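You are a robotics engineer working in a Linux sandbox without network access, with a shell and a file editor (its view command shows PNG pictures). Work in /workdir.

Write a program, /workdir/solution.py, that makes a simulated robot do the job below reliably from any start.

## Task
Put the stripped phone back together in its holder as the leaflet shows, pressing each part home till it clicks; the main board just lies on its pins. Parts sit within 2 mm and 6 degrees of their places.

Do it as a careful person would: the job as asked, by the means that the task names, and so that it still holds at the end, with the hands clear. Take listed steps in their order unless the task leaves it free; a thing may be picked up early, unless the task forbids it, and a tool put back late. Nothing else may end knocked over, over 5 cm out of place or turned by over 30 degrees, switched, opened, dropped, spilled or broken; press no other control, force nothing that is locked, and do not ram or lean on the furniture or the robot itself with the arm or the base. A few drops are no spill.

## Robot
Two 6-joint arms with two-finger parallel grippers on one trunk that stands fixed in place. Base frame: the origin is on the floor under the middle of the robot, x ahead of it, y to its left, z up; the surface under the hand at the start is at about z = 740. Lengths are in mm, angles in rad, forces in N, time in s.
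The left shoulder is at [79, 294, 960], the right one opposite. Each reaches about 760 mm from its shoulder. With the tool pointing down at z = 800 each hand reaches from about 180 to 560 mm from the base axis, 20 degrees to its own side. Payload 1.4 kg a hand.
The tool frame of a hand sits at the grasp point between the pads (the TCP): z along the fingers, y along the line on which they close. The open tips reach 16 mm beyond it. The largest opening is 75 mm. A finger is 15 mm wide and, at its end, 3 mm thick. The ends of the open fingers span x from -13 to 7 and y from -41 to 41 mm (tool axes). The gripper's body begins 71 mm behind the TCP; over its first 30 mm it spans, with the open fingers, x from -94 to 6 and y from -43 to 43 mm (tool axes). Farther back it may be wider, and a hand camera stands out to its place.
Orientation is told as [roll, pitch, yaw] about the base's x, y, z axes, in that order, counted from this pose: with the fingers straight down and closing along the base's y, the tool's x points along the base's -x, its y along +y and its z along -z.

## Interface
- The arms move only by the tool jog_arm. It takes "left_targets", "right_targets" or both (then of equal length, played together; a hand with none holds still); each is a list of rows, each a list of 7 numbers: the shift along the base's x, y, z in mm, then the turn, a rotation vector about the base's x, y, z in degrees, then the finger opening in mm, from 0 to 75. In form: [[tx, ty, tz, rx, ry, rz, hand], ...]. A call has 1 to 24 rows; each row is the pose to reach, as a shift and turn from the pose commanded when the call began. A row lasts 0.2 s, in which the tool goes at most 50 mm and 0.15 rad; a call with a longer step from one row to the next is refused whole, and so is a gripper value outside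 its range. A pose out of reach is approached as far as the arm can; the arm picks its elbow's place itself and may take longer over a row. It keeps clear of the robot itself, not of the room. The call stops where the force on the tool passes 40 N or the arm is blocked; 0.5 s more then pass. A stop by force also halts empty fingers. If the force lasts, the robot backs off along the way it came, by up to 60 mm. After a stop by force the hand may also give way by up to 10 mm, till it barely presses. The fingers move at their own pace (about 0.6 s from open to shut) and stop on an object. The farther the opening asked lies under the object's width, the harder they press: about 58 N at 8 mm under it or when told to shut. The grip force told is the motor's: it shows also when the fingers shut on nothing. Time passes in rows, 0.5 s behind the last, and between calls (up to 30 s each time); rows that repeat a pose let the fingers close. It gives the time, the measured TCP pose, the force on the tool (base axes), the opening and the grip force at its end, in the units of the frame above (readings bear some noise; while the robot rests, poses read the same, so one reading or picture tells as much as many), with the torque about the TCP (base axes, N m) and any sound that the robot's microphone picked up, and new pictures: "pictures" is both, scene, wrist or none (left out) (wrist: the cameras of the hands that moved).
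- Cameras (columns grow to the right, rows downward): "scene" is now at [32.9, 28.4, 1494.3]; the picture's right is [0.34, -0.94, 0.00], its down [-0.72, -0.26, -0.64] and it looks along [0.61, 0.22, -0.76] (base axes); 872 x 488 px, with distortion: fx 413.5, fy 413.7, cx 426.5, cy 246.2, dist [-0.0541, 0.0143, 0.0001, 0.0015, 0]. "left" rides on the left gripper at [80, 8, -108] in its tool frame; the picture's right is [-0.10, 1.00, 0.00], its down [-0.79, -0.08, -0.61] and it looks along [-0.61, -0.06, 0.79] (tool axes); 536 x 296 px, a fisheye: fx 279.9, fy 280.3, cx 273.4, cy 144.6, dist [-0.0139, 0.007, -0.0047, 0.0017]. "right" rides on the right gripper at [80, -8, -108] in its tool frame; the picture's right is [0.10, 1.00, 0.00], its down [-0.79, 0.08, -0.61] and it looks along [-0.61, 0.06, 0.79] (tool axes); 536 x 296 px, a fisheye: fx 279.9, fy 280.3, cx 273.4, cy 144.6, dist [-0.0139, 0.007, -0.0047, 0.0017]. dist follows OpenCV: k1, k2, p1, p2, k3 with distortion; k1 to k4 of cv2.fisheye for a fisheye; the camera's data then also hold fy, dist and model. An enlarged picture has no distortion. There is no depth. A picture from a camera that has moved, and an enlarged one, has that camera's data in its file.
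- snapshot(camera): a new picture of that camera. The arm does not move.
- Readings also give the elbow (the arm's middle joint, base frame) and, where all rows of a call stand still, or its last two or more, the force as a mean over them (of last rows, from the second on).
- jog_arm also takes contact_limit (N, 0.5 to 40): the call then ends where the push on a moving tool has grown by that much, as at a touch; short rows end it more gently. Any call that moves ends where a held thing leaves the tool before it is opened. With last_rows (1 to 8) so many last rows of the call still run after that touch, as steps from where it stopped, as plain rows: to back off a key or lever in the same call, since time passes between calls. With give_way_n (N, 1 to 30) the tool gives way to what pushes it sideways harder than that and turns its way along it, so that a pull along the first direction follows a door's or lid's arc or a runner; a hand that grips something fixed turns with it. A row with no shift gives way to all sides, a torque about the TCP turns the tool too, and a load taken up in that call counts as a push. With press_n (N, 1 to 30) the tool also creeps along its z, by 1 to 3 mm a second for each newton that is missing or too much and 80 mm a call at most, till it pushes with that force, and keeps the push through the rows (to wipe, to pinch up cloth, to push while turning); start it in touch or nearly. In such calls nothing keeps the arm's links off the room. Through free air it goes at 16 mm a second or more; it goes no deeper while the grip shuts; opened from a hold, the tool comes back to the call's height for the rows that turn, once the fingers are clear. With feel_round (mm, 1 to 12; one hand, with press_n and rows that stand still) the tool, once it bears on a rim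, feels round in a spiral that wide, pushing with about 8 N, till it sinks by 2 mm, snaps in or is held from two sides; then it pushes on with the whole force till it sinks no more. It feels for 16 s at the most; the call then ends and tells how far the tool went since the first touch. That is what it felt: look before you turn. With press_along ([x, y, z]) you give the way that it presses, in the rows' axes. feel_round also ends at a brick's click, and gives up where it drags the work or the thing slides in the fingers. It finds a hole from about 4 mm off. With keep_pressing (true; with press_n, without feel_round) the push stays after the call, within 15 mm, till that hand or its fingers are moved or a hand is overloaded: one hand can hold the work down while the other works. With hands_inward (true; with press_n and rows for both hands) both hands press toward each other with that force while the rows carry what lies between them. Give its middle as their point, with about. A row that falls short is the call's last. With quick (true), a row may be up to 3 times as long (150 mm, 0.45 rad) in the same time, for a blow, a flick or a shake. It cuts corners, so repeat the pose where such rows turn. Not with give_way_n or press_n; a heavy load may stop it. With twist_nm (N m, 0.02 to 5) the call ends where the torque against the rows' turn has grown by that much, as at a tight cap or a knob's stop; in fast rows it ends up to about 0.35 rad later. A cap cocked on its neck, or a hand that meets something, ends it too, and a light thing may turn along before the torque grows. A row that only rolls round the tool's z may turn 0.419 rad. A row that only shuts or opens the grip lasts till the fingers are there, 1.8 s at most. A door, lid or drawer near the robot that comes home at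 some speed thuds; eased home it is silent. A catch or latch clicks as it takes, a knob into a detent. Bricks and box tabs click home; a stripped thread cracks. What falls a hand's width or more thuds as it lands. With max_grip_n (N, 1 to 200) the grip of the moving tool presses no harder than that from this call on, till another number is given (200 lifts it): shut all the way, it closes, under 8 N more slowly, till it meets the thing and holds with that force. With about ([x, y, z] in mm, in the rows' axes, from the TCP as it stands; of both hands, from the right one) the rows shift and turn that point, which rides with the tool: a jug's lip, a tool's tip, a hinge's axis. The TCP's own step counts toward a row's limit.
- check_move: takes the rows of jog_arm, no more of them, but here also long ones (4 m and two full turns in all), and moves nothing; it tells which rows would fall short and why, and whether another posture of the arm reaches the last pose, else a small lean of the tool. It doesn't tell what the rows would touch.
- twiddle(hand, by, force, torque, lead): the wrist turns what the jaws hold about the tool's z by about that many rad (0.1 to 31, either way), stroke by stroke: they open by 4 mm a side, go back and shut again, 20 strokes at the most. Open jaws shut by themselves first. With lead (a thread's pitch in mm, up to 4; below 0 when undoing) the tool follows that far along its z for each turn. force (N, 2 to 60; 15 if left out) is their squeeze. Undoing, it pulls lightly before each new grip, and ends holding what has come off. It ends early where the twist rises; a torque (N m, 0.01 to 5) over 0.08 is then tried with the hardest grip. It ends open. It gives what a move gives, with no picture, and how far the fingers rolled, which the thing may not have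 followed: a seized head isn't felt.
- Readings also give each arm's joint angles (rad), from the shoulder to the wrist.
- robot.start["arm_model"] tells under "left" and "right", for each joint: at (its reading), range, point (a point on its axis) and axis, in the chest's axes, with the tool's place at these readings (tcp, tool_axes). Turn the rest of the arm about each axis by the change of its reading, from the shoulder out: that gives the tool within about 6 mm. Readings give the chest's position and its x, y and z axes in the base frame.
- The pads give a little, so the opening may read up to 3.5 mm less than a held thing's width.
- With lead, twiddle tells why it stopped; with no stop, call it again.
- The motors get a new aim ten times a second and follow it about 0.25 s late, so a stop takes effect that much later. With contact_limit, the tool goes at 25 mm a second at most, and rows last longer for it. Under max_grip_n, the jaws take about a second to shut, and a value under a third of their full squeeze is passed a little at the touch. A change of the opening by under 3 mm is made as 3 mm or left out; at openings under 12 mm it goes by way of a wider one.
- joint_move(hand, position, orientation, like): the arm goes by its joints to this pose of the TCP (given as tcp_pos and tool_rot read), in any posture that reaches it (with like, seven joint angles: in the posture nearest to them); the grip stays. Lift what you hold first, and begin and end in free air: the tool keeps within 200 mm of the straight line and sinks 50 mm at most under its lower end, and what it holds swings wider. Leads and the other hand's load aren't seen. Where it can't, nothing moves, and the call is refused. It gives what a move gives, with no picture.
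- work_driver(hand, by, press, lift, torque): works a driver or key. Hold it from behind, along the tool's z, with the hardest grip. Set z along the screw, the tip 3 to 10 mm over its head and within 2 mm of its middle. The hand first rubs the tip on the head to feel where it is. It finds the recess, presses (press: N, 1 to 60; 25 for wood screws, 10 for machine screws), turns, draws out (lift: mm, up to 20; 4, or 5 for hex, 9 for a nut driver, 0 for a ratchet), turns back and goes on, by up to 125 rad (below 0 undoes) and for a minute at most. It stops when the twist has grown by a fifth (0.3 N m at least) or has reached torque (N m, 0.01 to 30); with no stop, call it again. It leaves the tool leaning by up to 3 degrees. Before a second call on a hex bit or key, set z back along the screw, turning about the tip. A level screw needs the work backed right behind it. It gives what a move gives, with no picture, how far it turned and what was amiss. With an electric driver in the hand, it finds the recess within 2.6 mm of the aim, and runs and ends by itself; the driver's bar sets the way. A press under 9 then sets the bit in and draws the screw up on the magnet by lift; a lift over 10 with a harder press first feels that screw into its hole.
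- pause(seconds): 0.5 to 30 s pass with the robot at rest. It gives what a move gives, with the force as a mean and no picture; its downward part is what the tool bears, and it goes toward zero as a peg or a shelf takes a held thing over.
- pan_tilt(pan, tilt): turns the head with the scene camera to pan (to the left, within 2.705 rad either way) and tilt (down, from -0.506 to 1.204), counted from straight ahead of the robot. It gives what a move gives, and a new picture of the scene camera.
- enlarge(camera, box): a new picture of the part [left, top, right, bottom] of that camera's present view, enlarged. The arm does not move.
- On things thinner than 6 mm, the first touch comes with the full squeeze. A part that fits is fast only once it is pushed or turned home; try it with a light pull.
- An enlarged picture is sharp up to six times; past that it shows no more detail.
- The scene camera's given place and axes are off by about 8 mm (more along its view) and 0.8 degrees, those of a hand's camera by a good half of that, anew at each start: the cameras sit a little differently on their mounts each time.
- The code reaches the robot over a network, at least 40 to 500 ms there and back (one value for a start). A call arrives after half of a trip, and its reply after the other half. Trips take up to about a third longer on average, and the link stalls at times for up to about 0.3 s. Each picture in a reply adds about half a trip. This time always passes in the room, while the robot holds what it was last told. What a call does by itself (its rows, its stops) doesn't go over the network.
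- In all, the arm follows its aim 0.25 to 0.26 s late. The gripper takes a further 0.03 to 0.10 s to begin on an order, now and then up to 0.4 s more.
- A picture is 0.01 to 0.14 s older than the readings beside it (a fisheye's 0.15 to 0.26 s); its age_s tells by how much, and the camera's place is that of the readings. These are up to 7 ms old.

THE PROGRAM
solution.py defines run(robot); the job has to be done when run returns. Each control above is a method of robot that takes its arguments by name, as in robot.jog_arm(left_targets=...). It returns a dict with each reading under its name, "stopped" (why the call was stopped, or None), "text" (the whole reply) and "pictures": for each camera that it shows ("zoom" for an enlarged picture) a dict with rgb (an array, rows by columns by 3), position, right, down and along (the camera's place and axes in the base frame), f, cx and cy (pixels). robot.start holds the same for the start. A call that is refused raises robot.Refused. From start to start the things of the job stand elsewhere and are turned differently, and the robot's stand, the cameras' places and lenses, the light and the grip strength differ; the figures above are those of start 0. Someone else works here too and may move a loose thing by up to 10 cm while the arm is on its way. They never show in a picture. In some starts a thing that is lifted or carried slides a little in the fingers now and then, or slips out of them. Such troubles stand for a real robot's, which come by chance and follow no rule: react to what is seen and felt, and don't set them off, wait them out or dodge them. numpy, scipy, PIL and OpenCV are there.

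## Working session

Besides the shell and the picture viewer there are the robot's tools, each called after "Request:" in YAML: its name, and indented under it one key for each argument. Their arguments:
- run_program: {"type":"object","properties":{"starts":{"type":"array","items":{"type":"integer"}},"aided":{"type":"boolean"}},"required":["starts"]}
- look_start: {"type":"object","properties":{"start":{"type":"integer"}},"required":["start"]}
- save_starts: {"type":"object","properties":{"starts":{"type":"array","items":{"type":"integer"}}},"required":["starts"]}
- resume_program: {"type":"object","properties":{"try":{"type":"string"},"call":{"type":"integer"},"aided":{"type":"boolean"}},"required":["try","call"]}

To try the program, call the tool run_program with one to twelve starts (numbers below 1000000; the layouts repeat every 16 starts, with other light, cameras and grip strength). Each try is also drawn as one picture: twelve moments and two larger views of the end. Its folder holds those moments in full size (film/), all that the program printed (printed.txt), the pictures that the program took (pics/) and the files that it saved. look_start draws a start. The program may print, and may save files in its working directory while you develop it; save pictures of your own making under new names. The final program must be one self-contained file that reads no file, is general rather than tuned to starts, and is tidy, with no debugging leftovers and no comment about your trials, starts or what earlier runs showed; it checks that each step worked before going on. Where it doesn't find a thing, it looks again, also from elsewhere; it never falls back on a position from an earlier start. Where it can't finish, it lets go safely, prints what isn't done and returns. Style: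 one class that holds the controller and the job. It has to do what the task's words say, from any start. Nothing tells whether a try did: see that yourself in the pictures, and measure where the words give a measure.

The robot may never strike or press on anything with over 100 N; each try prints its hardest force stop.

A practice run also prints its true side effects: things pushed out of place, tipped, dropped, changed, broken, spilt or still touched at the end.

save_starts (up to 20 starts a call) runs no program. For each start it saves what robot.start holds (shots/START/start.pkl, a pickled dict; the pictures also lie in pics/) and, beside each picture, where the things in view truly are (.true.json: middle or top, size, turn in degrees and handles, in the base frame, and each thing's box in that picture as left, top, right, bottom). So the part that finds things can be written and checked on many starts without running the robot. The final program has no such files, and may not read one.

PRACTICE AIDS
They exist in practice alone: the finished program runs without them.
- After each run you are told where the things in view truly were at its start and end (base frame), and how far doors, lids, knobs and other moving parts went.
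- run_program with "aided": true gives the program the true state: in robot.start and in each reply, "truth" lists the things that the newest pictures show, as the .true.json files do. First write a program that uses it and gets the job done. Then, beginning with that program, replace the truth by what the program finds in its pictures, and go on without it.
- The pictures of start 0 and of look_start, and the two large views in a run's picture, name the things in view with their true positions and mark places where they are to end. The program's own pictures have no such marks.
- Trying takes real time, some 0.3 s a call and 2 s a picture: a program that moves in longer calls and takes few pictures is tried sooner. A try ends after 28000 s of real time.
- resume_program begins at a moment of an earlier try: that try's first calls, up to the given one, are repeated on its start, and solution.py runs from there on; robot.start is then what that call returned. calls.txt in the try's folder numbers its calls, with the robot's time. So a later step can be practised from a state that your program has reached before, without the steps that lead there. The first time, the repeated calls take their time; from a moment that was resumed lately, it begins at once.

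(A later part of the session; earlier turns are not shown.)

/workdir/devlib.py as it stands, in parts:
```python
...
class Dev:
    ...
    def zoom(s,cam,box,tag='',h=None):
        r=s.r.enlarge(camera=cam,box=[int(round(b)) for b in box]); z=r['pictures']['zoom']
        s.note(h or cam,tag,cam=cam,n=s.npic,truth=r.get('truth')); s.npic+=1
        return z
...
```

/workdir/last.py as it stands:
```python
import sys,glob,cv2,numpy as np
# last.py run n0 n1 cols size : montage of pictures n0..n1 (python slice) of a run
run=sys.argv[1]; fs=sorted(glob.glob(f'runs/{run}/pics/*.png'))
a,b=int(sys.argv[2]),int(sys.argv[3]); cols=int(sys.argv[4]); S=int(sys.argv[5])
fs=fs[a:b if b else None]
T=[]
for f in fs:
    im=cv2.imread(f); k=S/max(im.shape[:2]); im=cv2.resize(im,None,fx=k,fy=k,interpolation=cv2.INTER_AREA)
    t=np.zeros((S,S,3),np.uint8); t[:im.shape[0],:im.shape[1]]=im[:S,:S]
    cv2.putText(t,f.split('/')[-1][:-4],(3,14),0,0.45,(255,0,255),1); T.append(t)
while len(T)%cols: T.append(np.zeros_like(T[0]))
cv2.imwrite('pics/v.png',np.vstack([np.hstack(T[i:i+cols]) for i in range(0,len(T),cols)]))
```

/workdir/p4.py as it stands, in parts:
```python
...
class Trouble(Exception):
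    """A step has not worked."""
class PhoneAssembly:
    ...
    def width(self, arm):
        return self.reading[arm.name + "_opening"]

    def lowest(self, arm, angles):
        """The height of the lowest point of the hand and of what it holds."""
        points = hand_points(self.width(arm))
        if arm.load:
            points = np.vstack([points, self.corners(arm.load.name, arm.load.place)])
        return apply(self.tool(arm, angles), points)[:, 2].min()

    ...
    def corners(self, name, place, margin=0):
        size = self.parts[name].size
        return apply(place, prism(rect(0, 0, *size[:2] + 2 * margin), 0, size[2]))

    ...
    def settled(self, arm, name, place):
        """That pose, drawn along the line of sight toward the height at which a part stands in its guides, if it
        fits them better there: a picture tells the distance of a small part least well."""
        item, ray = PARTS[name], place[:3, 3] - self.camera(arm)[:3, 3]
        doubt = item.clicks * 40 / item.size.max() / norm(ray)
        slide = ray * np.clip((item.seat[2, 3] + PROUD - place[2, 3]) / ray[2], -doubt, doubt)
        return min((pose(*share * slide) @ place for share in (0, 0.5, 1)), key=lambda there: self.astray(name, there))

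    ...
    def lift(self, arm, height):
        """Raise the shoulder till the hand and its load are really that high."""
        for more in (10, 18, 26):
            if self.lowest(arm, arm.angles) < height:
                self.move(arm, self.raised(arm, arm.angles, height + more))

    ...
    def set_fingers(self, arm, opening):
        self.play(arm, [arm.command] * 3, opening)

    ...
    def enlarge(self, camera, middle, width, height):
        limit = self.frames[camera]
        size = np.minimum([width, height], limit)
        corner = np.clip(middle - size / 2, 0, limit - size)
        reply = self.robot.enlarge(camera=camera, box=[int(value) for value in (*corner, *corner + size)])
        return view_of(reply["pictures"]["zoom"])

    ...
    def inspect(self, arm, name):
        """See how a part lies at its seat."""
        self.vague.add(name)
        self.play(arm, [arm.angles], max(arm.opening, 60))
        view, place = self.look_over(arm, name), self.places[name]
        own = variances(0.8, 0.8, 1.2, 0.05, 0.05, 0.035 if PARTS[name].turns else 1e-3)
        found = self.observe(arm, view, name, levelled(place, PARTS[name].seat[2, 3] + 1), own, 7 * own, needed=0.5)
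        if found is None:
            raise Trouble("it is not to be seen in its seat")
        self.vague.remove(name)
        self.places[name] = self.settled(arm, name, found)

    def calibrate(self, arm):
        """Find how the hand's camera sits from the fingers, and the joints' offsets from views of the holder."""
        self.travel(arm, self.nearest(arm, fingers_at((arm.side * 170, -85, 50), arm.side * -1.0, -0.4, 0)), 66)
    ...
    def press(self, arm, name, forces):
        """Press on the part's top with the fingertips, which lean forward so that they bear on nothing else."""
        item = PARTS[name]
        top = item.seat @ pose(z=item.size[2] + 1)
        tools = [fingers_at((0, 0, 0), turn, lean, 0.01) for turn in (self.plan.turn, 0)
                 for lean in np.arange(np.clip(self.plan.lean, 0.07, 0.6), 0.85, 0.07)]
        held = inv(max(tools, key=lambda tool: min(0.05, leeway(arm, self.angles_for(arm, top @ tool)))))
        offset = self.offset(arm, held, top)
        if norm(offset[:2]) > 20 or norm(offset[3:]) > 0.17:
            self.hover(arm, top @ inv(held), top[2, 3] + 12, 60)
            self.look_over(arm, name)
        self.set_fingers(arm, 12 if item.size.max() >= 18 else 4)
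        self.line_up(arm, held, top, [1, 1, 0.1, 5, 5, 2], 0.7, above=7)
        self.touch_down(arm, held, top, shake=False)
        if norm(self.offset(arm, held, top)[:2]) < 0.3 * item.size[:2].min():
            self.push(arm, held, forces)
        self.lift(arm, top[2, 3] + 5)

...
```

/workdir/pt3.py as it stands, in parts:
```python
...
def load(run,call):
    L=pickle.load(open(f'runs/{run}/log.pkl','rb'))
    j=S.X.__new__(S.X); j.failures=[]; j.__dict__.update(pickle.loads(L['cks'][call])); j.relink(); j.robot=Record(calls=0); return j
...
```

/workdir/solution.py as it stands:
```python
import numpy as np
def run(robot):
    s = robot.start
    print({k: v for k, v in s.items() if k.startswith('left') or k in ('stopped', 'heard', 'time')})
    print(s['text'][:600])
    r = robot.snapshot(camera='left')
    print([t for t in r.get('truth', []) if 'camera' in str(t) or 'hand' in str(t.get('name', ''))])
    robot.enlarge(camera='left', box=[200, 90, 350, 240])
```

Request:
resume_program:
  try: "045_start123"
  call: 133
  aided: true

```text
start 123: the program ran to its end; ended at 192 s after 2 calls; force stops 0; side effects: rp camera is still touched; picture: runs/046_start123/film.png
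truly, at the start (base frame, mm): main board middle [464.0, 155.0, 756.0], turned -80.0 degrees; processor shield middle [535.0, 80.0, 756.0], turned -58.0 degrees; camera unit middle [595.0, 80.0, 758.0], turned -108.0 degrees; earpiece unit middle [600.0, -130.0, 757.0], turned -78.0 degrees; charging port unit middle [540.0, -133.0, 757.0], turned -160.0 degrees; loudspeaker unit middle [480.0, -130.0, 757.0], turned -65.0 degrees; vibration motor middle [475.0, 80.0, 757.0], turned -90.0 degrees; slim battery middle [560.0, -210.0, 757.0], turned -106.0 degrees; back cover middle [578.0, 165.0, 751.0], turned -90.0 degrees; clamped phone frame middle [530.0, -25.0, 765.0], turned -90.0 degrees; beige job board middle [530.0, -25.0, 748.0], turned -90.0 degrees
truly, at the end (base frame, mm): main board middle [464.0, 155.0, 756.0], turned -80.0 degrees; processor shield middle [535.0, 80.0, 756.0], turned -58.0 degrees; camera unit middle [584.0, -11.0, 786.0], turned -84.0 degrees; earpiece unit middle [584.0, -38.0, 780.0], turned -90.0 degrees; charging port unit middle [540.0, -133.0, 757.0], turned -160.0 degrees; loudspeaker unit middle [480.0, -130.0, 757.0], turned -65.0 degrees; vibration motor middle [475.0, 80.0, 757.0], turned -90.0 degrees; slim battery middle [560.0, -210.0, 757.0], turned -106.0 degrees; back cover middle [578.0, 165.0, 751.0], turned -90.0 degrees; clamped phone frame middle [530.0, -25.0, 765.0], turned -90.0 degrees; beige job board middle [530.0, -25.0, 748.0], turned -90.0 degrees; rugged phone leaflet middle [774.0, -124.0, 873.0], turned -92.0 degrees
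{'stopped': None, 'time': 192.2, 'left_tcp_pos': [579.0, -11.3, 806.0], 'left_tool_rot': [-0.117, -0.597, 0.207], 'left_contact_force': [5.8, -4.3, 0.4], 'left_torque': [-0.02, 0.03, 0.03], 'left_opening': 16.9, 'left_gripper_force': 19.6, 'left_joint angles': [0.583, 1.176, 0.0, 0.754, 0.688, 1.89, 0.668], 'left_elbow': [280.0, 155.1, 1061.1], "left joints allow a turn about the tool's z of": [2.793, -1.396]}
time: 192.2
left_tcp_pos: [579.0, -11.3, 806.0]
left_tool_rot: [-0.117, -0.597, 0.207]
left_contact_force: [5.8, -4.3, 0.4]
left_torque: [-0.02, 0.03, 0.03]
left_opening: 16.9
left_gripper_force: 19.6
left_joint angles: [0.583, 1.176, 0.0, 0.754, 0.688, 1.89, 0.668]
left_elbow: [280.0, 155.1, 1061.1]
right_tcp_pos: [298.9, -388.4, 973.6]
right_tool_rot: [-0.025, -0.054, 0.0]
right_contact_force: [-1.9, -0.7, -0.3]
right_torque: [-0.04, -0.03, -0.02]
right_opening: 11.9
right_gripper_force: 0.1
right_joint angles: [-0.3, 0.038, 0.0, 1.805, 1.241, 1.578, -0.298]
right_elbow: [89.1, -308.9, 1223.
[{'name': 'camera unit', 'centre': [584.0, -11.0, 786.0], 'size': [18.0, 16.0, 8.0], 'yaw': -84.0, 'tilt': 2, 'foot_top_z': [781.0, 790.0]}]
```

Request:
resume_program:
  try: "045_start123"
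  call: 134
  aided: true

```text
start 123: the program ran to its end; ended at 195 s after 2 calls; force stops 0; side effects: rp camera is still touched; picture: runs/047_start123/film.png
truly, at the start (base frame, mm): main board middle [464.0, 155.0, 756.0], turned -80.0 degrees; processor shield middle [535.0, 80.0, 756.0], turned -58.0 degrees; camera unit middle [595.0, 80.0, 758.0], turned -108.0 degrees; earpiece unit middle [600.0, -130.0, 757.0], turned -78.0 degrees; charging port unit middle [540.0, -133.0, 757.0], turned -160.0 degrees; loudspeaker unit middle [480.0, -130.0, 757.0], turned -65.0 degrees; vibration motor middle [475.0, 80.0, 757.0], turned -90.0 degrees; slim battery middle [560.0, -210.0, 757.0], turned -106.0 degrees; back cover middle [578.0, 165.0, 751.0], turned -90.0 degrees; clamped phone frame middle [530.0, -25.0, 765.0], turned -90.0 degrees; beige job board middle [530.0, -25.0, 748.0], turned -90.0 degrees
truly, at the end (base frame, mm): main board middle [464.0, 155.0, 756.0], turned -80.0 degrees; processor shield middle [535.0, 80.0, 756.0], turned -58.0 degrees; camera unit middle [583.0, -10.0, 784.0], turned -84.0 degrees; earpiece unit middle [584.0, -38.0, 780.0], turned -90.0 degrees; charging port unit middle [540.0, -133.0, 757.0], turned -160.0 degrees; loudspeaker unit middle [480.0, -130.0, 757.0], turned -65.0 degrees; vibration motor middle [475.0, 80.0, 757.0], turned -90.0 degrees; slim battery middle [560.0, -210.0, 757.0], turned -106.0 degrees; back cover middle [578.0, 165.0, 751.0], turned -90.0 degrees; clamped phone frame middle [530.0, -25.0, 765.0], turned -90.0 degrees; beige job board middle [530.0, -25.0, 748.0], turned -90.0 degrees; rugged phone leaflet middle [774.0, -124.0, 873.0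], turned -92.0 degrees
{'stopped': None, 'time': 194.4, 'left_tcp_pos': [578.1, -10.8, 802.1], 'left_tool_rot': [-0.111, -0.592, 0.204], 'left_contact_force': [-0.7, -0.1, 5.2], 'left_mean force': [-1.65, 0.65, 4.76], 'left_torque': [-0.02, 0.09, 0.0], 'left_opening': 16.9, 'left_gripper_force': 20.4, 'left_joint angles': [0.583, 1.182, 0.0, 0.756, 0.686, 1.89, 0.668], 'left_elbow': [281.0, 154.1, 1060.0], "left joints allow a turn about the tool's z of": [2.793, -1.396]}
time: 194.4
left_tcp_pos: [578.1, -10.8, 802.1]
left_tool_rot: [-0.111, -0.592, 0.204]
left_contact_force: [-0.7, -0.1, 5.2]
left_mean force: [-1.65, 0.65, 4.76]
left_torque: [-0.02, 0.09, 0.0]
left_opening: 16.9
left_gripper_force: 20.4
left_joint angles: [0.583, 1.182, 0.0, 0.756, 0.686, 1.89, 0.668]
left_elbow: [281.0, 154.1, 1060.0]
right_tcp_pos: [298.8, -388.4, 973.6]
right_tool_rot: [-0.025, -0.054, 0.0]
right_contact_force: [-1.2, 0.1, -0.1]
right_mean force: [-0.81, 0.37, 0.3]
right_torque: [-0.04, -0.03, -0.01]
right_opening: 11.9
right_gripper_force: 0.1
right_joint angles: [-0.3, 0
[{'name': 'camera unit', 'centre': [583.0, -10.0, 784.0], 'size': [18.0, 16.0, 8.0], 'yaw': -84.0, 'tilt': 3, 'foot_top_z': [779.0, 788.0]}]
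```

Request:
resume_program:
  try: "045_start123"
  call: 136
  aided: true

```text
start 123: the program ran to its end; ended at 198 s after 2 calls; force stops 0; side effects: rp base is still touched; rp camera is still touched; picture: runs/048_start123/film.png
truly, at the start (base frame, mm): main board middle [464.0, 155.0, 756.0], turned -80.0 degrees; processor shield middle [535.0, 80.0, 756.0], turned -58.0 degrees; camera unit middle [595.0, 80.0, 758.0], turned -108.0 degrees; earpiece unit middle [600.0, -130.0, 757.0], turned -78.0 degrees; charging port unit middle [540.0, -133.0, 757.0], turned -160.0 degrees; loudspeaker unit middle [480.0, -130.0, 757.0], turned -65.0 degrees; vibration motor middle [475.0, 80.0, 757.0], turned -90.0 degrees; slim battery middle [560.0, -210.0, 757.0], turned -106.0 degrees; back cover middle [578.0, 165.0, 751.0], turned -90.0 degrees; clamped phone frame middle [530.0, -25.0, 765.0], turned -90.0 degrees; beige job board middle [530.0, -25.0, 748.0], turned -90.0 degrees
truly, at the end (base frame, mm): main board middle [464.0, 155.0, 756.0], turned -80.0 degrees; processor shield middle [535.0, 80.0, 756.0], turned -58.0 degrees; camera unit middle [583.0, -9.0, 783.0], turned -84.0 degrees; earpiece unit middle [584.0, -38.0, 780.0], turned -90.0 degrees; charging port unit middle [540.0, -133.0, 757.0], turned -160.0 degrees; loudspeaker unit middle [480.0, -130.0, 757.0], turned -65.0 degrees; vibration motor middle [475.0, 80.0, 757.0], turned -90.0 degrees; slim battery middle [560.0, -210.0, 757.0], turned -106.0 degrees; back cover middle [578.0, 165.0, 751.0], turned -90.0 degrees; clamped phone frame middle [530.0, -25.0, 765.0], turned -90.0 degrees; beige job board middle [530.0, -25.0, 748.0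], turned -90.0 degrees; rugged phone leaflet middle [774.0, -124.0, 873.0], turned -92.0 degrees
{'stopped': None, 'time': 197.6, 'left_tcp_pos': [575.6, -10.1, 793.1], 'left_tool_rot': [-0.097, -0.579, 0.19], 'left_contact_force': [-5.7, 2.8, 19.8], 'left_mean force': [-6.49, 3.34, 19.69], 'left_torque': [0.17, 0.03, 0.07], 'left_opening': 17.3, 'left_gripper_force': 21.1, 'left_joint angles': [0.585, 1.199, 0.0, 0.752, 0.688, 1.888, 0.665], 'left_elbow': [282.0, 153.1, 1056.0], "left joints allow a turn about the tool's z of": [2.793, -1.396]}
time: 197.6
left_tcp_pos: [575.6, -10.1, 793.1]
left_tool_rot: [-0.097, -0.579, 0.19]
left_contact_force: [-5.7, 2.8, 19.8]
left_mean force: [-6.49, 3.34, 19.69]
left_torque: [0.17, 0.03, 0.07]
left_opening: 17.3
left_gripper_force: 21.1
left_joint angles: [0.585, 1.199, 0.0, 0.752, 0.688, 1.888, 0.665]
left_elbow: [282.0, 153.1, 1056.0]
right_tcp_pos: [298.8, -388.4, 973.5]
right_tool_rot: [-0.025, -0.054, 0.0]
right_contact_force: [-1.2, 0.1, -0.1]
right_mean force: [-0.79, 0.39, 0.31]
right_torque: [-0.04, -0.03, -0.01]
right_opening: 11.9
right_gripper_force: 0.1
right_joint angles: [-0.3,
[{'name': 'camera unit', 'centre': [583.0, -9.0, 783.0], 'size': [18.0, 16.0, 8.0], 'yaw': -84.0, 'tilt': 10, 'foot_top_z': [777.0, 789.0]}]
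```

```bash
cd /workdir; cat > stub.py <<'EOF'
def run(robot):
    s = robot.start
    print({k: v for k, v in s.items() if k in ('left_tcp_pos', 'left_opening', 'left_gripper_force', 'left_contact_force', 'left_tool_rot')})
    r = robot.snapshot(camera='left')
    print([t for t in r.get('truth', []) if 'camera' in str(t)])
    robot.enlarge(camera='left', box=[200, 90, 350, 240])
EOF
cp stub.py solution.py; python3 - <<'EOF'
import json,glob
for r in (116,117,118,119,121,123,124):
    fs=sorted(glob.glob(f'runs/045_start{r}/pics/*zoom.json'))
    out=[]
    for f in fs[12:27]:
        j=json.load(open(f)); out.append((f.split('/')[-1][:3],round(j['position'][2])))
    print(r,out)
EOF
sed -n 250,262p p1.py; sed -n 318,345p p1.py
```

```text
116 [('058', 866), ('063', 866), ('070', 854), ('076', 862), ('092', 825), ('106', 849), ('111', 842), ('118', 836), ('123', 848), ('137', 885), ('151', 901), ('157', 897), ('168', 892), ('173', 906), ('187', 911)]
117 [('064', 867), ('072', 856), ('082', 850), ('087', 860), ('107', 833), ('122', 862), ('126', 858), ('137', 848), ('142', 860), ('160', 893), ('174', 908), ('179', 906), ('192', 899), ('196', 912), ('214', 923)]
118 [('059', 862), ('065', 858), ('074', 854), ('080', 868), ('098', 835), ('108', 863), ('113', 856), ('121', 845), ('126', 855), ('142', 892), ('155', 906), ('158', 901), ('162', 896), ('166', 909), ('180', 926)]
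119 [('058', 863), ('067', 859), ('077', 851), ('082', 860), ('097', 834), ('112', 860), ('118', 850), ('127', 845), ('131', 859), ('153', 882), ('168', 898), ('174', 898), ('180', 893), ('184', 908), ('199', 918)]
121 [('058', 862), ('065', 858), ('087', 850), ('092', 862), ('107', 822), ('122', 846), ('127', 838), ('138', 832), ('143', 843), ('157', 886), ('171', 901), ('177', 896), ('183', 891), ('187', 900), ('200', 914)]
123 [('063', 851), ('068', 849), ('085', 839), ('089', 855), ('106', 834), ('124', 861), ('130', 850), ('145', 846), ('150', 848), ('167', 861), ('187', 864), ('192', 1486), ('193', 1486), ('194', 1486), ('196', 1486)]
124 [('057', 863), ('064', 861), ('070', 855), ('075', 865), ('095', 833), ('107', 860), ('114', 850), ('126', 844), ('131', 857), ('153', 890), ('166', 906), ('170', 898), ('176', 896), ('181', 914), ('194', 923)]
# In the order of the leaflet.
PARTS = {
    "earpiece": part((20, 11, 6), (13, 53.5, 0), [
        module(20, 11, "white"), (mark(rect(0, 2.15, 14.05, 3.55), 6), "dark"),
        (mark(rect(0, -3.5, 12.1, 3.3), 6), "strip")]),
    "camera": part((18, 16, 6), (-15, 51, 0), [
        module(18, 16, "metal"), (prism(disc(0, 2, 4.9), 6, 7.4), "dark"),
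        (mark(disc(0, 2, 2.25), 7.4), "blue"), (mark(rect(0, -6.1, 12.1, 3.35), 6), "strip")]),
    "charging port": part((16, 15, 6), (0, -52, 0), [
        module(16, 15, "blue"), (mark(rect(0, -3.3, 7.9, 7.5), 6.2), "metal"),
        (mark(rect(0, 5.4, 12.15, 3.3), 6), "strip")]),
    "motor": part((12, 12, 6), (-17.5, -52, 0), [
        (stack(disc(0, 0, 5.2), 0, disc(0, 0, 6), 0.62, disc(0, 0, 6), 5.63, disc(0, 0, 5.68), 6), "gold"),
PALM = build((prism(rect(-44, 0, 100, 86), -110, -71), "hand"))
PAD = np.array([(x, 0, z) for x in np.arange(6.4, -24, -0.5) for z in np.arange(16.1, 0, -0.5)
                if x > min(-8.2, -4.7 - 0.91 * (16.1 - z))])
FINGER_POINTS = np.vstack([*(np.linspace(a, b, 12) for a, b in FINGER.edges), [[-8.2, 0, 16.2], [-8.2, 3.2, 16.2]],
                           *(np.linspace([-42, y, -22], [-88, 3 * y, -56], 8) for y in (0, 3, 6, 9, 12))])
WRIST_POINTS = np.array([*itertools.product((-94, 6), np.linspace(-43, 43, 12), (-71, -101)),
                         *itertools.product((60, 100), (-28, 0, 28), (-92, -135))])
MIRROR = np.diag([1.0, -1, 1, 1])
DOWN = axes_at([[0, -1, 0], [-1, 0, 0], [0, 0, -1]], [0, 0, 0])


def hand_scene(tool, opening):
    finger = pose(y=opening / 2)
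    return [(FINGER, tool @ finger), (FINGER, tool @ MIRROR @ finger), (PALM, tool)]


def hand_points(opening):
    finger = FINGER_POINTS + [0, opening / 2, 0]
    return np.vstack([finger, finger * [1, -1, 1], WRIST_POINTS])


def fingers_at(place, turn, lean, depth):
    """The tool's pose with its pads that deep below a place, turned about the vertical and leaning forward."""
    tool = pose(yaw=turn) @ motion([0, 0, 0, lean, 0, 0]) @ DOWN
    pad = apply(tool, PAD)
    lowest = pad[:, 2].min()
    tool[:3, 3] = -np.r_[pad[pad[:, 2] <= lowest + depth, :2].mean(0), lowest + depth]
    return pose(*place) @ tool
```

Request:
resume_program:
  try: "045_start123"
  call: 129
  aided: true

```text
start 123: the program ran to its end; ended at 187 s after 2 calls; force stops 0; side effects: rp camera is still touched; picture: runs/049_start123/film.png
truly, at the start (base frame, mm): main board middle [464.0, 155.0, 756.0], turned -80.0 degrees; processor shield middle [535.0, 80.0, 756.0], turned -58.0 degrees; camera unit middle [595.0, 80.0, 758.0], turned -108.0 degrees; earpiece unit middle [600.0, -130.0, 757.0], turned -78.0 degrees; charging port unit middle [540.0, -133.0, 757.0], turned -160.0 degrees; loudspeaker unit middle [480.0, -130.0, 757.0], turned -65.0 degrees; vibration motor middle [475.0, 80.0, 757.0], turned -90.0 degrees; slim battery middle [560.0, -210.0, 757.0], turned -106.0 degrees; back cover middle [578.0, 165.0, 751.0], turned -90.0 degrees; clamped phone frame middle [530.0, -25.0, 765.0], turned -90.0 degrees; beige job board middle [530.0, -25.0, 748.0], turned -90.0 degrees
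truly, at the end (base frame, mm): main board middle [464.0, 155.0, 756.0], turned -80.0 degrees; processor shield middle [535.0, 80.0, 756.0], turned -58.0 degrees; camera unit middle [581.0, -10.0, 782.0], turned -89.0 degrees; earpiece unit middle [584.0, -38.0, 780.0], turned -90.0 degrees; charging port unit middle [540.0, -133.0, 757.0], turned -160.0 degrees; loudspeaker unit middle [480.0, -130.0, 757.0], turned -65.0 degrees; vibration motor middle [475.0, 80.0, 757.0], turned -90.0 degrees; slim battery middle [560.0, -210.0, 757.0], turned -106.0 degrees; back cover middle [578.0, 165.0, 751.0], turned -90.0 degrees; clamped phone frame middle [530.0, -25.0, 765.0], turned -90.0 degrees; beige job board middle [530.0, -25.0, 748.0], turned -90.0 degrees; rugged phone leaflet middle [774.0, -124.0, 873.0], turned -92.0 degrees
{'left_tcp_pos': [576.6, -10.4, 802.2], 'left_tool_rot': [-0.059, -0.588, 0.054], 'left_contact_force': [6.3, -4.8, 1.2], 'left_opening': 16.9, 'left_gripper_force': 20.3}
[{'name': 'camera unit', 'centre': [581.0, -10.0, 782.0], 'size': [18.0, 16.0, 8.0], 'yaw': -89.0, 'tilt': 0, 'foot_top_z': [778.0, 786.0]}]
```

```bash
cd /workdir; cp solution_v11.py solution.py; grep -n -v -E "jog_arm|enlarge" runs/045_start126/calls.txt; python3 last.py 045_start126 -24 0 6 300; sed -n 1,60p dev.py
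```

```text
1:1 0.8 s joint_move
2:2 1.6 s joint_move
5:5 7.3 s pan_tilt
622:622 837.4 s joint_move
624:624 840.0 s joint_move


import pickle, time, base64, traceback
CHECKPOINT = ''
np.set_printoptions(precision=2, suppress=True, linewidth=200)
NAMES = {'main board': 'main board', 'shield': 'processor shield', 'camera': 'camera unit', 'earpiece': 'earpiece unit', 'charging port': 'charging port unit',
         'loudspeaker': 'loudspeaker unit', 'motor': 'vibration motor', 'battery': 'slim battery', 'back cover': 'back cover'}


class Counting:
    def __init__(s, robot):
        s.r = robot; s.start = robot.start; s.Refused = robot.Refused; s.calls = 0; s.zooms = 0; s.truth = {}; s.log = []; s.real = []
    def __getattr__(s, k):
        def call(**kw):
            t = time.time(); r = getattr(s.r, k)(**kw); s.real.append(time.time() - t); s.calls += 1; s.zooms += k == 'enlarge'
            for t in r.get('truth') or []: s.truth[t['name']] = t
            s.log.append((k, kw, {a: b for a, b in r.items() if a != 'pictures'}))
            return r
        return call


def fmt(w):
    if isinstance(w, tuple): return '(' + ' '.join(map(fmt, w)) + ')'
    if isinstance(w, np.ndarray) and w.shape == (6,): return '[' + ' '.join(f'{v:.1f}' for v in w * [1, 1, 1, 57.3, 57.3, 57.3]) + ']'
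    if isinstance(w, (float, np.floating)): return f'{w:.2f}'
    return str(w)


class Dev(PhoneAssembly):
    def __init__(s, robot):
        s.fits = []; s.t0 = time.time(); s.moves = []; s.cks = {}; s.extra = []
        if CHECKPOINT:
            s.__dict__.update(min((pickle.loads(base64.b64decode(c)) for c in CHECKPOINT.split()), key=lambda d: abs(d['reading']['time'] - robot.start['time']))); s.robot = Counting(robot); s.robot.calls = s.call0
            s.relink()
            if s.__dict__.get('plan') and s.plan.arm.load and np.allclose(s.plan.arm.load.goal, PARTS[s.plan.arm.load.name].seat): s.plan.arm.load.goal = PARTS[s.plan.arm.load.name].seat
        else: super().__init__(Counting(robot))
    def relink(s):
        for a in s.arms:
            if not hasattr(a, 'screws'): a.screws = np.array([screw(*l) for l in zip(a.axes, a.points)]); a.shoulder = a.points[0]
        s.parts = {n: POSTURES[n][s.__dict__.get('parts', {}).get(n, 0)] for n in PARTS}
    def keep(s):
        d = {k: v for k, v in s.__dict__.items() if k not in ('robot', 'fits', 't0', 'moves', 'cks', 'extra')}
        d['parts'] = {n: s.index(n) for n in PARTS}
        d['reading'] = {k: v for k, v in s.reading.items() if k != 'pictures'}; d['call0'] = s.robot.calls
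        s.cks[s.robot.calls] = pickle.dumps(d)
    def true(s, name):
        t = s.robot.truth.get(NAMES[name]); return ('true', t['centre'], t['yaw'], t.get('tilt'), t['foot_top_z']) if t else ''
    def note(s, *w):
        print(f'[{s.robot.calls} {s.reading["time"]:.0f}s]', *map(fmt, w))
    def next_step(s, name):
        s.keep(); s.note('-- step', name); super().next_step(name)
    def match(s, view, model, others, guess, *priors):
        r = super().match(view, model, others, guess, *priors); prior = r.prior
        keys = {id(s.phone): 'holder', id(FINGER): 'finger', id(PALM): 'palm', **{id(p.model): n + ('/%d' % k if k else '') for n, ps in POSTURES.items() for k, p in enumerate(ps)}}
        name = None if model is s.phone else keys.get(id(model), '?')
        if s.__dict__.get('quiet'): return r
        s.fits.append(dict(n=s.robot.zooms - 1, call=s.robot.calls, name=name, done=tuple(s.done), others=[(keys.get(id(m), m), p) for m, p in others], guess=guess, prior=prior, place=r.place, share=r.share))
        s.note(f'    fit#{len(s.fits) - 1}', (name or 'H') + ('' if prior is priors[0] else ' WIDE'), r.share, r.count, twist_of(inv(guess) @ r.place), 'sd', np.sqrt(np.diag(r.spread))[:3])
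        return r
    def index(s, name, item=None):
```

View /workdir/pics/v.png

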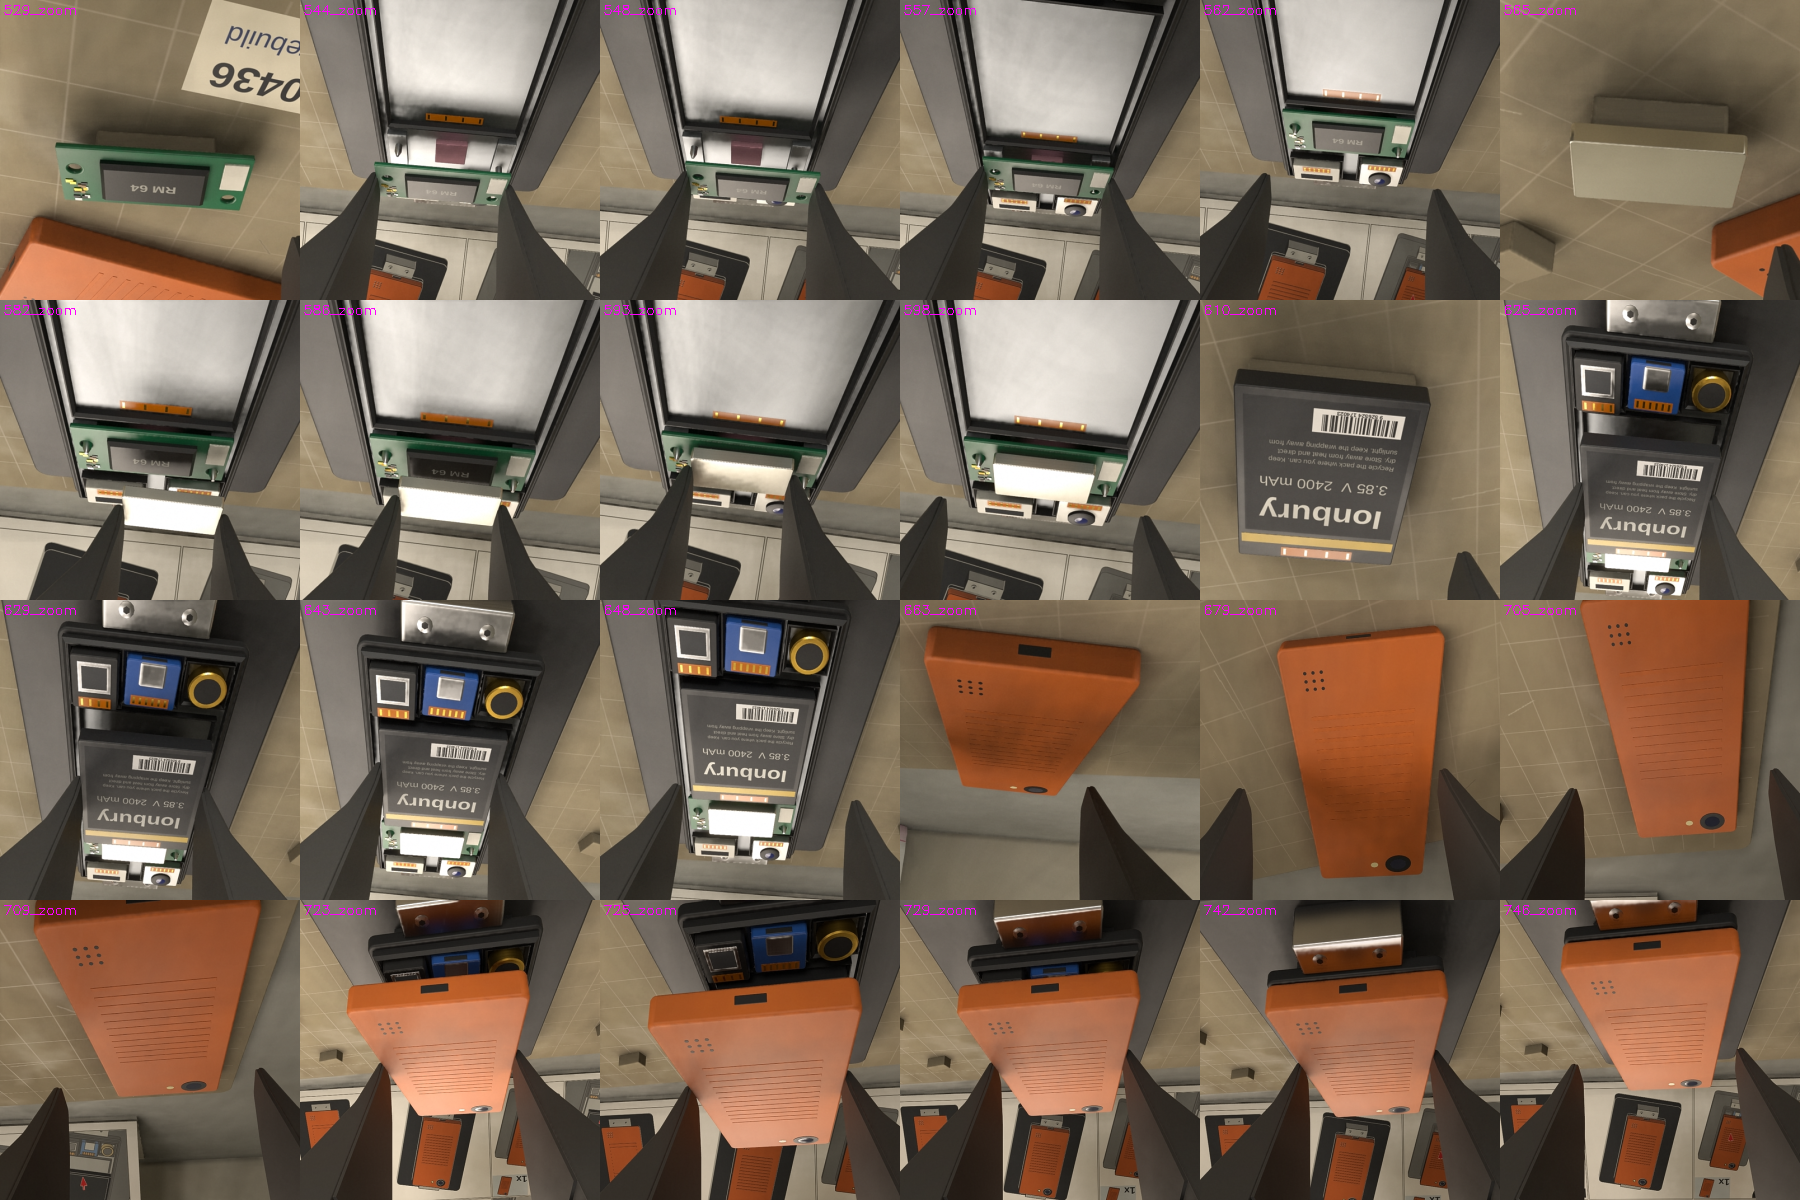

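```bash
cd /workdir; sed -n 596,665p runs/045_start126/calls.txt | tr '\n' ';'; echo; grep -c enlarge runs/045_start126/calls.txt; grep enlarge runs/045_start126/calls.txt | tail -12 | tr '\n' ';'; python3 - <<'EOF'
import pickle,glob,numpy as np
W=[]
for f in sorted(glob.glob('runs/04[34]_*/log.pkl')):
    try: L=pickle.load(open(f,'rb'))['log']
    except Exception as e: print(f,e); continue
    prev={}
    for k,kw,r in L:
        if k!='jog_arm': continue
        for a in ('left','right'):
            if a+'_targets' in kw:
                o=kw[a+'_targets'][-1][6]
                if o in (12,4) and prev.get(a)!=o and len(kw[a+'_targets'])==3: W.append((o,r[a+'_opening'],r[a+'_gripper_force']))
                prev[a]=o
W=np.array(W); print(len(W))
for o in (12,4):
    w=W[W[:,0]==o]; print(o,len(w),np.percentile(w[:,1],[0,5,50,95,99,100]),np.percentile(w[:,2],[0,50,95,99,100]))
EOF
```

```text
596 801.9 s jog_arm;597 803.3 s jog_arm;598 804.6 s jog_arm;599 804.7 s enlarge;600 809.6 s jog_arm;601 811.0 s jog_arm;602 812.0 s jog_arm;603 812.8 s jog_arm;604 813.9 s jog_arm;605 814.7 s jog_arm;606 815.5 s jog_arm;607 817.8 s jog_arm;608 819.4 s jog_arm;609 820.6 s jog_arm;610 822.0 s jog_arm;611 827.6 s jog_arm;612 828.4 s jog_arm;613 829.2 s jog_arm;614 829.3 s enlarge;615 830.9 s jog_arm;616 831.9 s jog_arm;617 832.7 s jog_arm;618 833.7 s jog_arm;619 834.5 s jog_arm;620 835.3 s jog_arm;621 836.5 s jog_arm;622 837.4 s joint_move;623 839.2 s jog_arm;624 840.0 s joint_move;625 848.7 s jog_arm;626 850.9 s jog_arm;627 855.7 s jog_arm;628 856.5 s jog_arm;629 856.6 s enlarge;630 858.2 s jog_arm;631 859.7 s jog_arm;632 860.7 s jog_arm;633 861.7 s jog_arm;634 862.9 s jog_arm;635 864.3 s jog_arm;636 865.3 s jog_arm;637 866.1 s jog_arm;638 867.9 s jog_arm;639 869.1 s jog_arm;640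 870.5 s jog_arm;641 874.7 s jog_arm;642 875.7 s jog_arm;643 876.5 s jog_arm;644 878.0 s jog_arm;645 878.8 s jog_arm;646 879.8 s jog_arm;647 880.6 s jog_arm;648 881.4 s jog_arm;649 883.6 s jog_arm;650 884.5 s jog_arm;651 887.3 s jog_arm;652 888.7 s jog_arm;653 890.8 s jog_arm;654 891.6 s jog_arm;655 891.7 s enlarge;656 898.8 s jog_arm;657 899.6 s jog_arm;658 899.8 s enlarge;659 901.0 s jog_arm;660 901.8 s jog_arm;661 903.2 s jog_arm;662 904.2 s jog_arm;663 905.2 s jog_arm;664 906.6 s jog_arm;665 907.6 s jog_arm;
90
581 783.5 s enlarge;595 799.7 s enlarge;599 804.7 s enlarge;614 829.3 s enlarge;629 856.6 s enlarge;655 891.7 s enlarge;658 899.8 s enlarge;672 917.7 s enlarge;674 919.7 s enlarge;678 923.7 s enlarge;691 939.6 s enlarge;695 944.2 s enlarge;159
12 91 [11.3  11.5  12.2  12.8  12.91 13.  ] [0.   0.1  0.15 0.2  0.2 ]
4 68 [2.8   2.935 4.2   5.715 9.064 9.6  ] [0.    0.1   0.1   0.233 0.3  ]
```

```bash
cd /workdir; python3 - <<'EOF'
s=open('p4.py').read()
def sub(a,b):
    global s
    assert s.count(a)==1,(s.count(a),a)
    s=s.replace(a,b)
sub("""        self.places[name] = self.settled(arm, name, found)

""","""        self.places[name] = self.settled(arm, name, found)
        self.lift(arm, self.corners(name, self.places[name])[:, 2].max() + 4)

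""")
sub("""        self.set_fingers(arm, 12 if item.size.max() >= 18 else 4)
""","""        self.set_fingers(arm, 12 if item.size.max() >= 18 else 4)
        if self.reading[arm.name + "_gripper_force"] > 5:
            self.set_fingers(arm, self.width(arm) + 5)
            self.lift(arm, self.lowest(arm, arm.angles) + 5)
            raise Trouble("the fingers have caught it instead of closing over it")
""")
open('p4.py','w').write(s)
EOF
python3 last.py 045_start126 20 52 8 240; cp pics/v.png pics/v1.png; python3 last.py 045_start127 20 36 8 240
```

```text
(no output)
```

View /workdir/pics/v1.png

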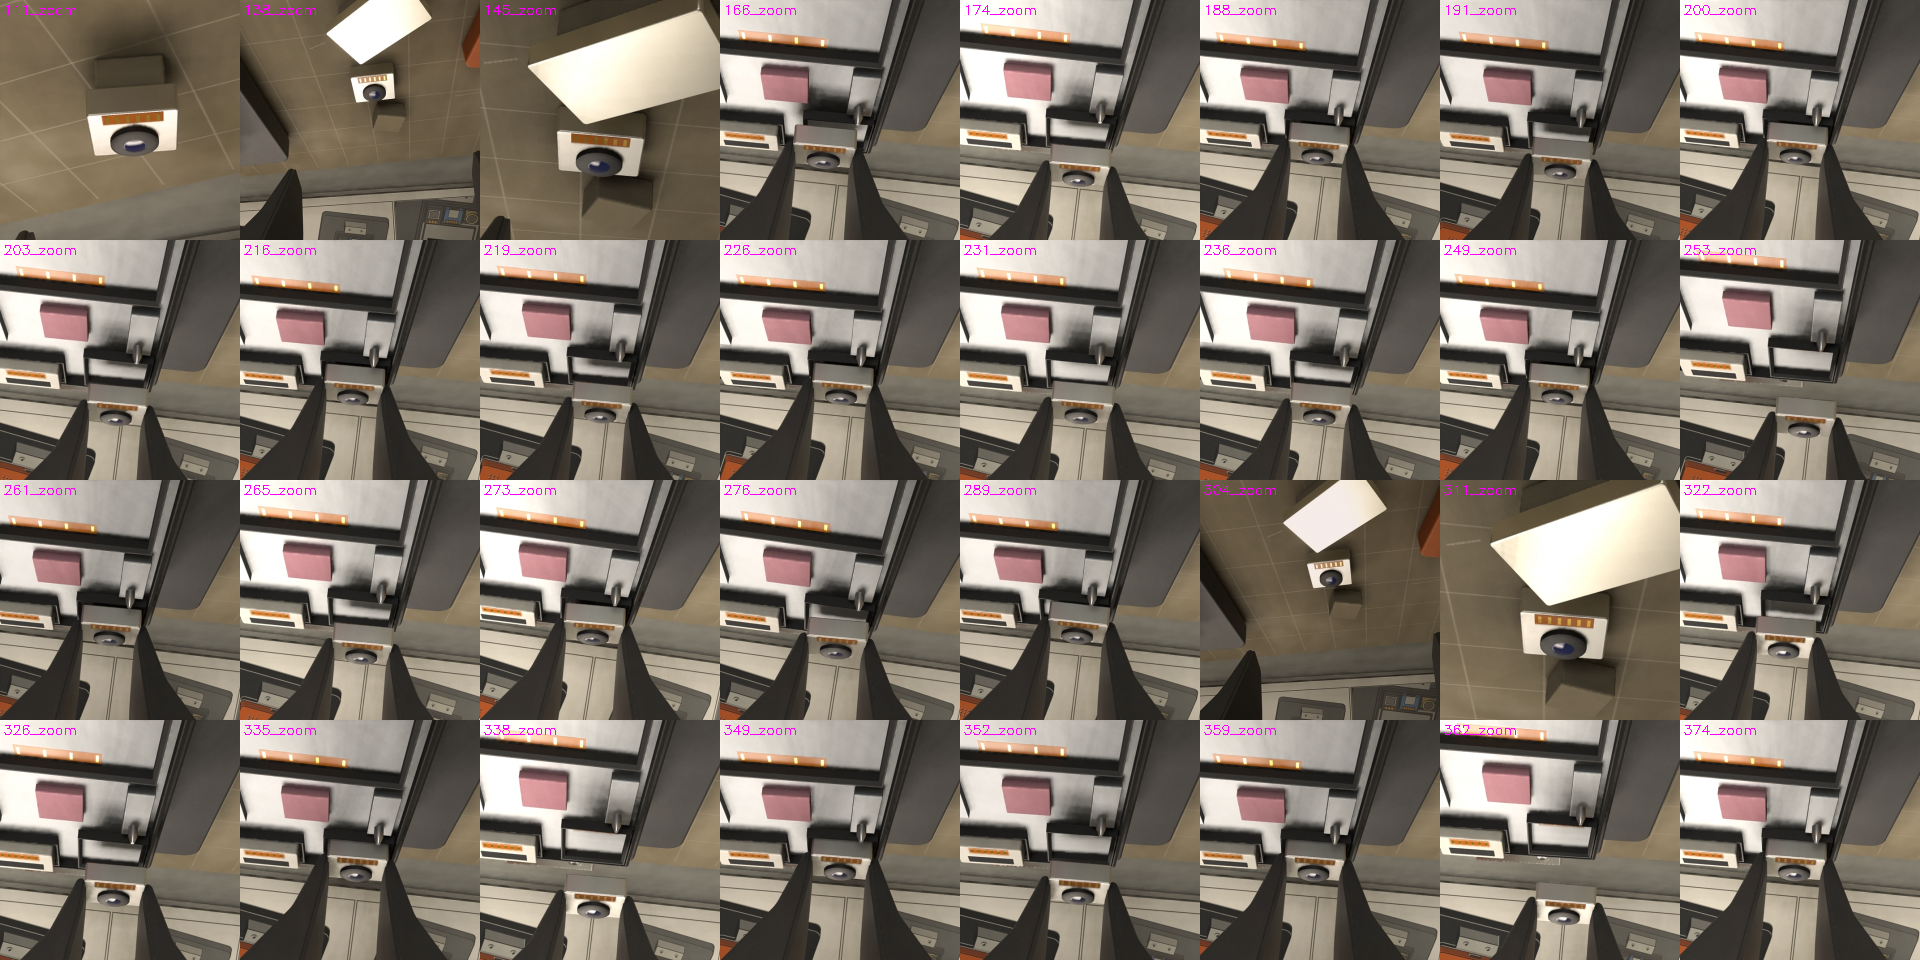

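View /workdir/pics/v.png

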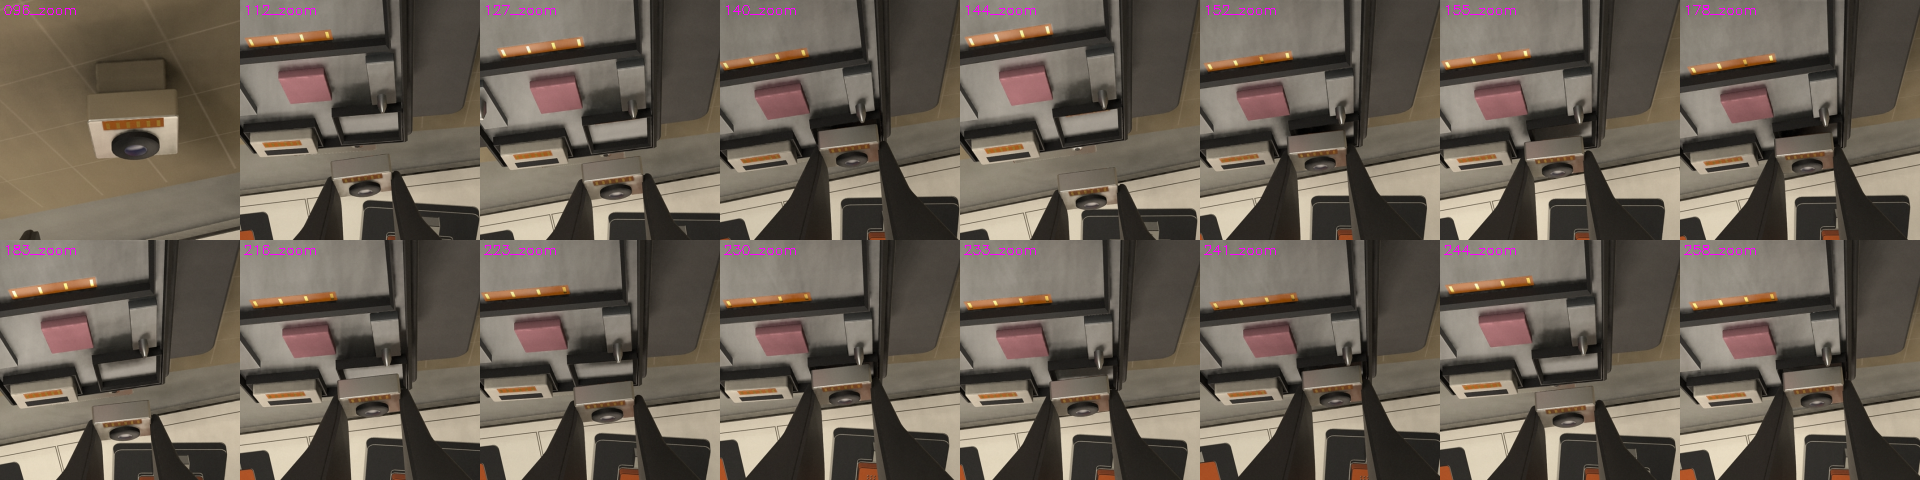

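```bash
cd /workdir; cat > stub.py <<'EOF'
def run(robot):
    s = robot.start
    keys = ('left_tcp_pos', 'left_opening', 'left_contact_force', 'left_tool_rot', 'left_joint angles')
    print('@@', [s[k] for k in keys])
    r = robot.jog_arm(left_targets=[[0, 0, 0, 0, 0, 0, s['left_opening']]] * 5)
    print('@@', [r[k] for k in keys])
EOF
cp stub.py solution.py; cat p3.py | head -30
```

```text
# -------------------------------------------------------------------------------------- kinematics

JOINTS = [0, 1, 3, 4, 5, 6]
SHOULDER = np.arange(6) == 1
STIFFNESS = np.array([80, 80, 85, 16, 8, 8]) * 1e3
FRICTION = np.array([[17, 60, 32, 21, 18, 21], [17, 47, 30, 21, 18, 21]]) * 1e-3
SCATTER = np.array([1.5, 4.0, 6.0, 2.8, 1.8, 1.6]) * 1e-3
PULSE_SHARE = np.array([0.42, 0.62, 0.58, 0.42, 0.37, 0.37])
SLIDING_SHARE = np.array([0.3, 0.5, 0.4, 0.55, 0.55, 0.5])


def screw(axis, point):
    """The generator of turns about a line."""
    cross = np.cross(np.eye(3), axis / norm(axis))
    return np.vstack([np.c_[cross, -cross @ point], np.zeros(4)])


def forward(arm, angles):
    """The tool's pose in the base frame, and the twist of the TCP for each joint."""
    turns = (angles - arm.zero)[:, None, None]
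    steps = np.eye(4) + np.sin(turns) * arm.screws + (1 - np.cos(turns)) * arm.screws @ arm.screws
    chain = np.array(list(itertools.accumulate(steps, np.matmul, initial=arm.chest)))
    tool, screws = chain[-1] @ arm.tool, chain[1:] @ arm.screws @ inv(chain[1:])
    return tool, np.hstack([screws[:, :3] @ tool[:, 3], screws[:, [2, 0, 1], [1, 2, 0]]]).T


def shift_and_turn(start, end):
    return np.append(end[:3, 3] - start[:3, 3], twist_of(end @ inv(start))[3:])
```

Request:
resume_program:
  try: "045_start123"
  call: 124

```text
start 123: the program ran to its end; ended at 181 s after 1 calls; force stops 0; side effects: none; picture: runs/050_start123/film.png
truly, at the start (base frame, mm): main board middle [464.0, 155.0, 756.0], turned -80.0 degrees; processor shield middle [535.0, 80.0, 756.0], turned -58.0 degrees; camera unit middle [595.0, 80.0, 758.0], turned -108.0 degrees; earpiece unit middle [600.0, -130.0, 757.0], turned -78.0 degrees; charging port unit middle [540.0, -133.0, 757.0], turned -160.0 degrees; loudspeaker unit middle [480.0, -130.0, 757.0], turned -65.0 degrees; vibration motor middle [475.0, 80.0, 757.0], turned -90.0 degrees; slim battery middle [560.0, -210.0, 757.0], turned -106.0 degrees; back cover middle [578.0, 165.0, 751.0], turned -90.0 degrees; clamped phone frame middle [530.0, -25.0, 765.0], turned -90.0 degrees; beige job board middle [530.0, -25.0, 748.0], turned -90.0 degrees
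truly, at the end (base frame, mm): main board middle [464.0, 155.0, 756.0], turned -80.0 degrees; processor shield middle [535.0, 80.0, 756.0], turned -58.0 degrees; camera unit middle [581.0, -10.0, 782.0], turned -91.0 degrees; earpiece unit middle [584.0, -38.0, 780.0], turned -90.0 degrees; charging port unit middle [540.0, -133.0, 757.0], turned -160.0 degrees; loudspeaker unit middle [480.0, -130.0, 757.0], turned -65.0 degrees; vibration motor middle [475.0, 80.0, 757.0], turned -90.0 degrees; slim battery middle [560.0, -210.0, 757.0], turned -106.0 degrees; back cover middle [578.0, 165.0, 751.0], turned -90.0 degrees; clamped phone frame middle [530.0, -25.0, 765.0], turned -90.0 degrees; beige job board middle [530.0, -25.0, 748.0], turned -90.0 degrees; rugged phone leaflet middle [774.0, -124.0, 873.0], turned -92.0 degrees
@@ [[577.2, -11.3, 800.4], 25.9, [1.7, -1.4, 0.8], [-0.05, -0.581, 0.049], [0.583, 1.21, 0.0, 0.703, 0.714, 1.857, 0.541]]
@@ [[577.2, -11.3, 800.3], 25.9, [0.5, -1.4, 0.9], [-0.05, -0.581, 0.049], [0.583, 1.21, 0.0, 0.703, 0.714, 1.857, 0.541]]
```

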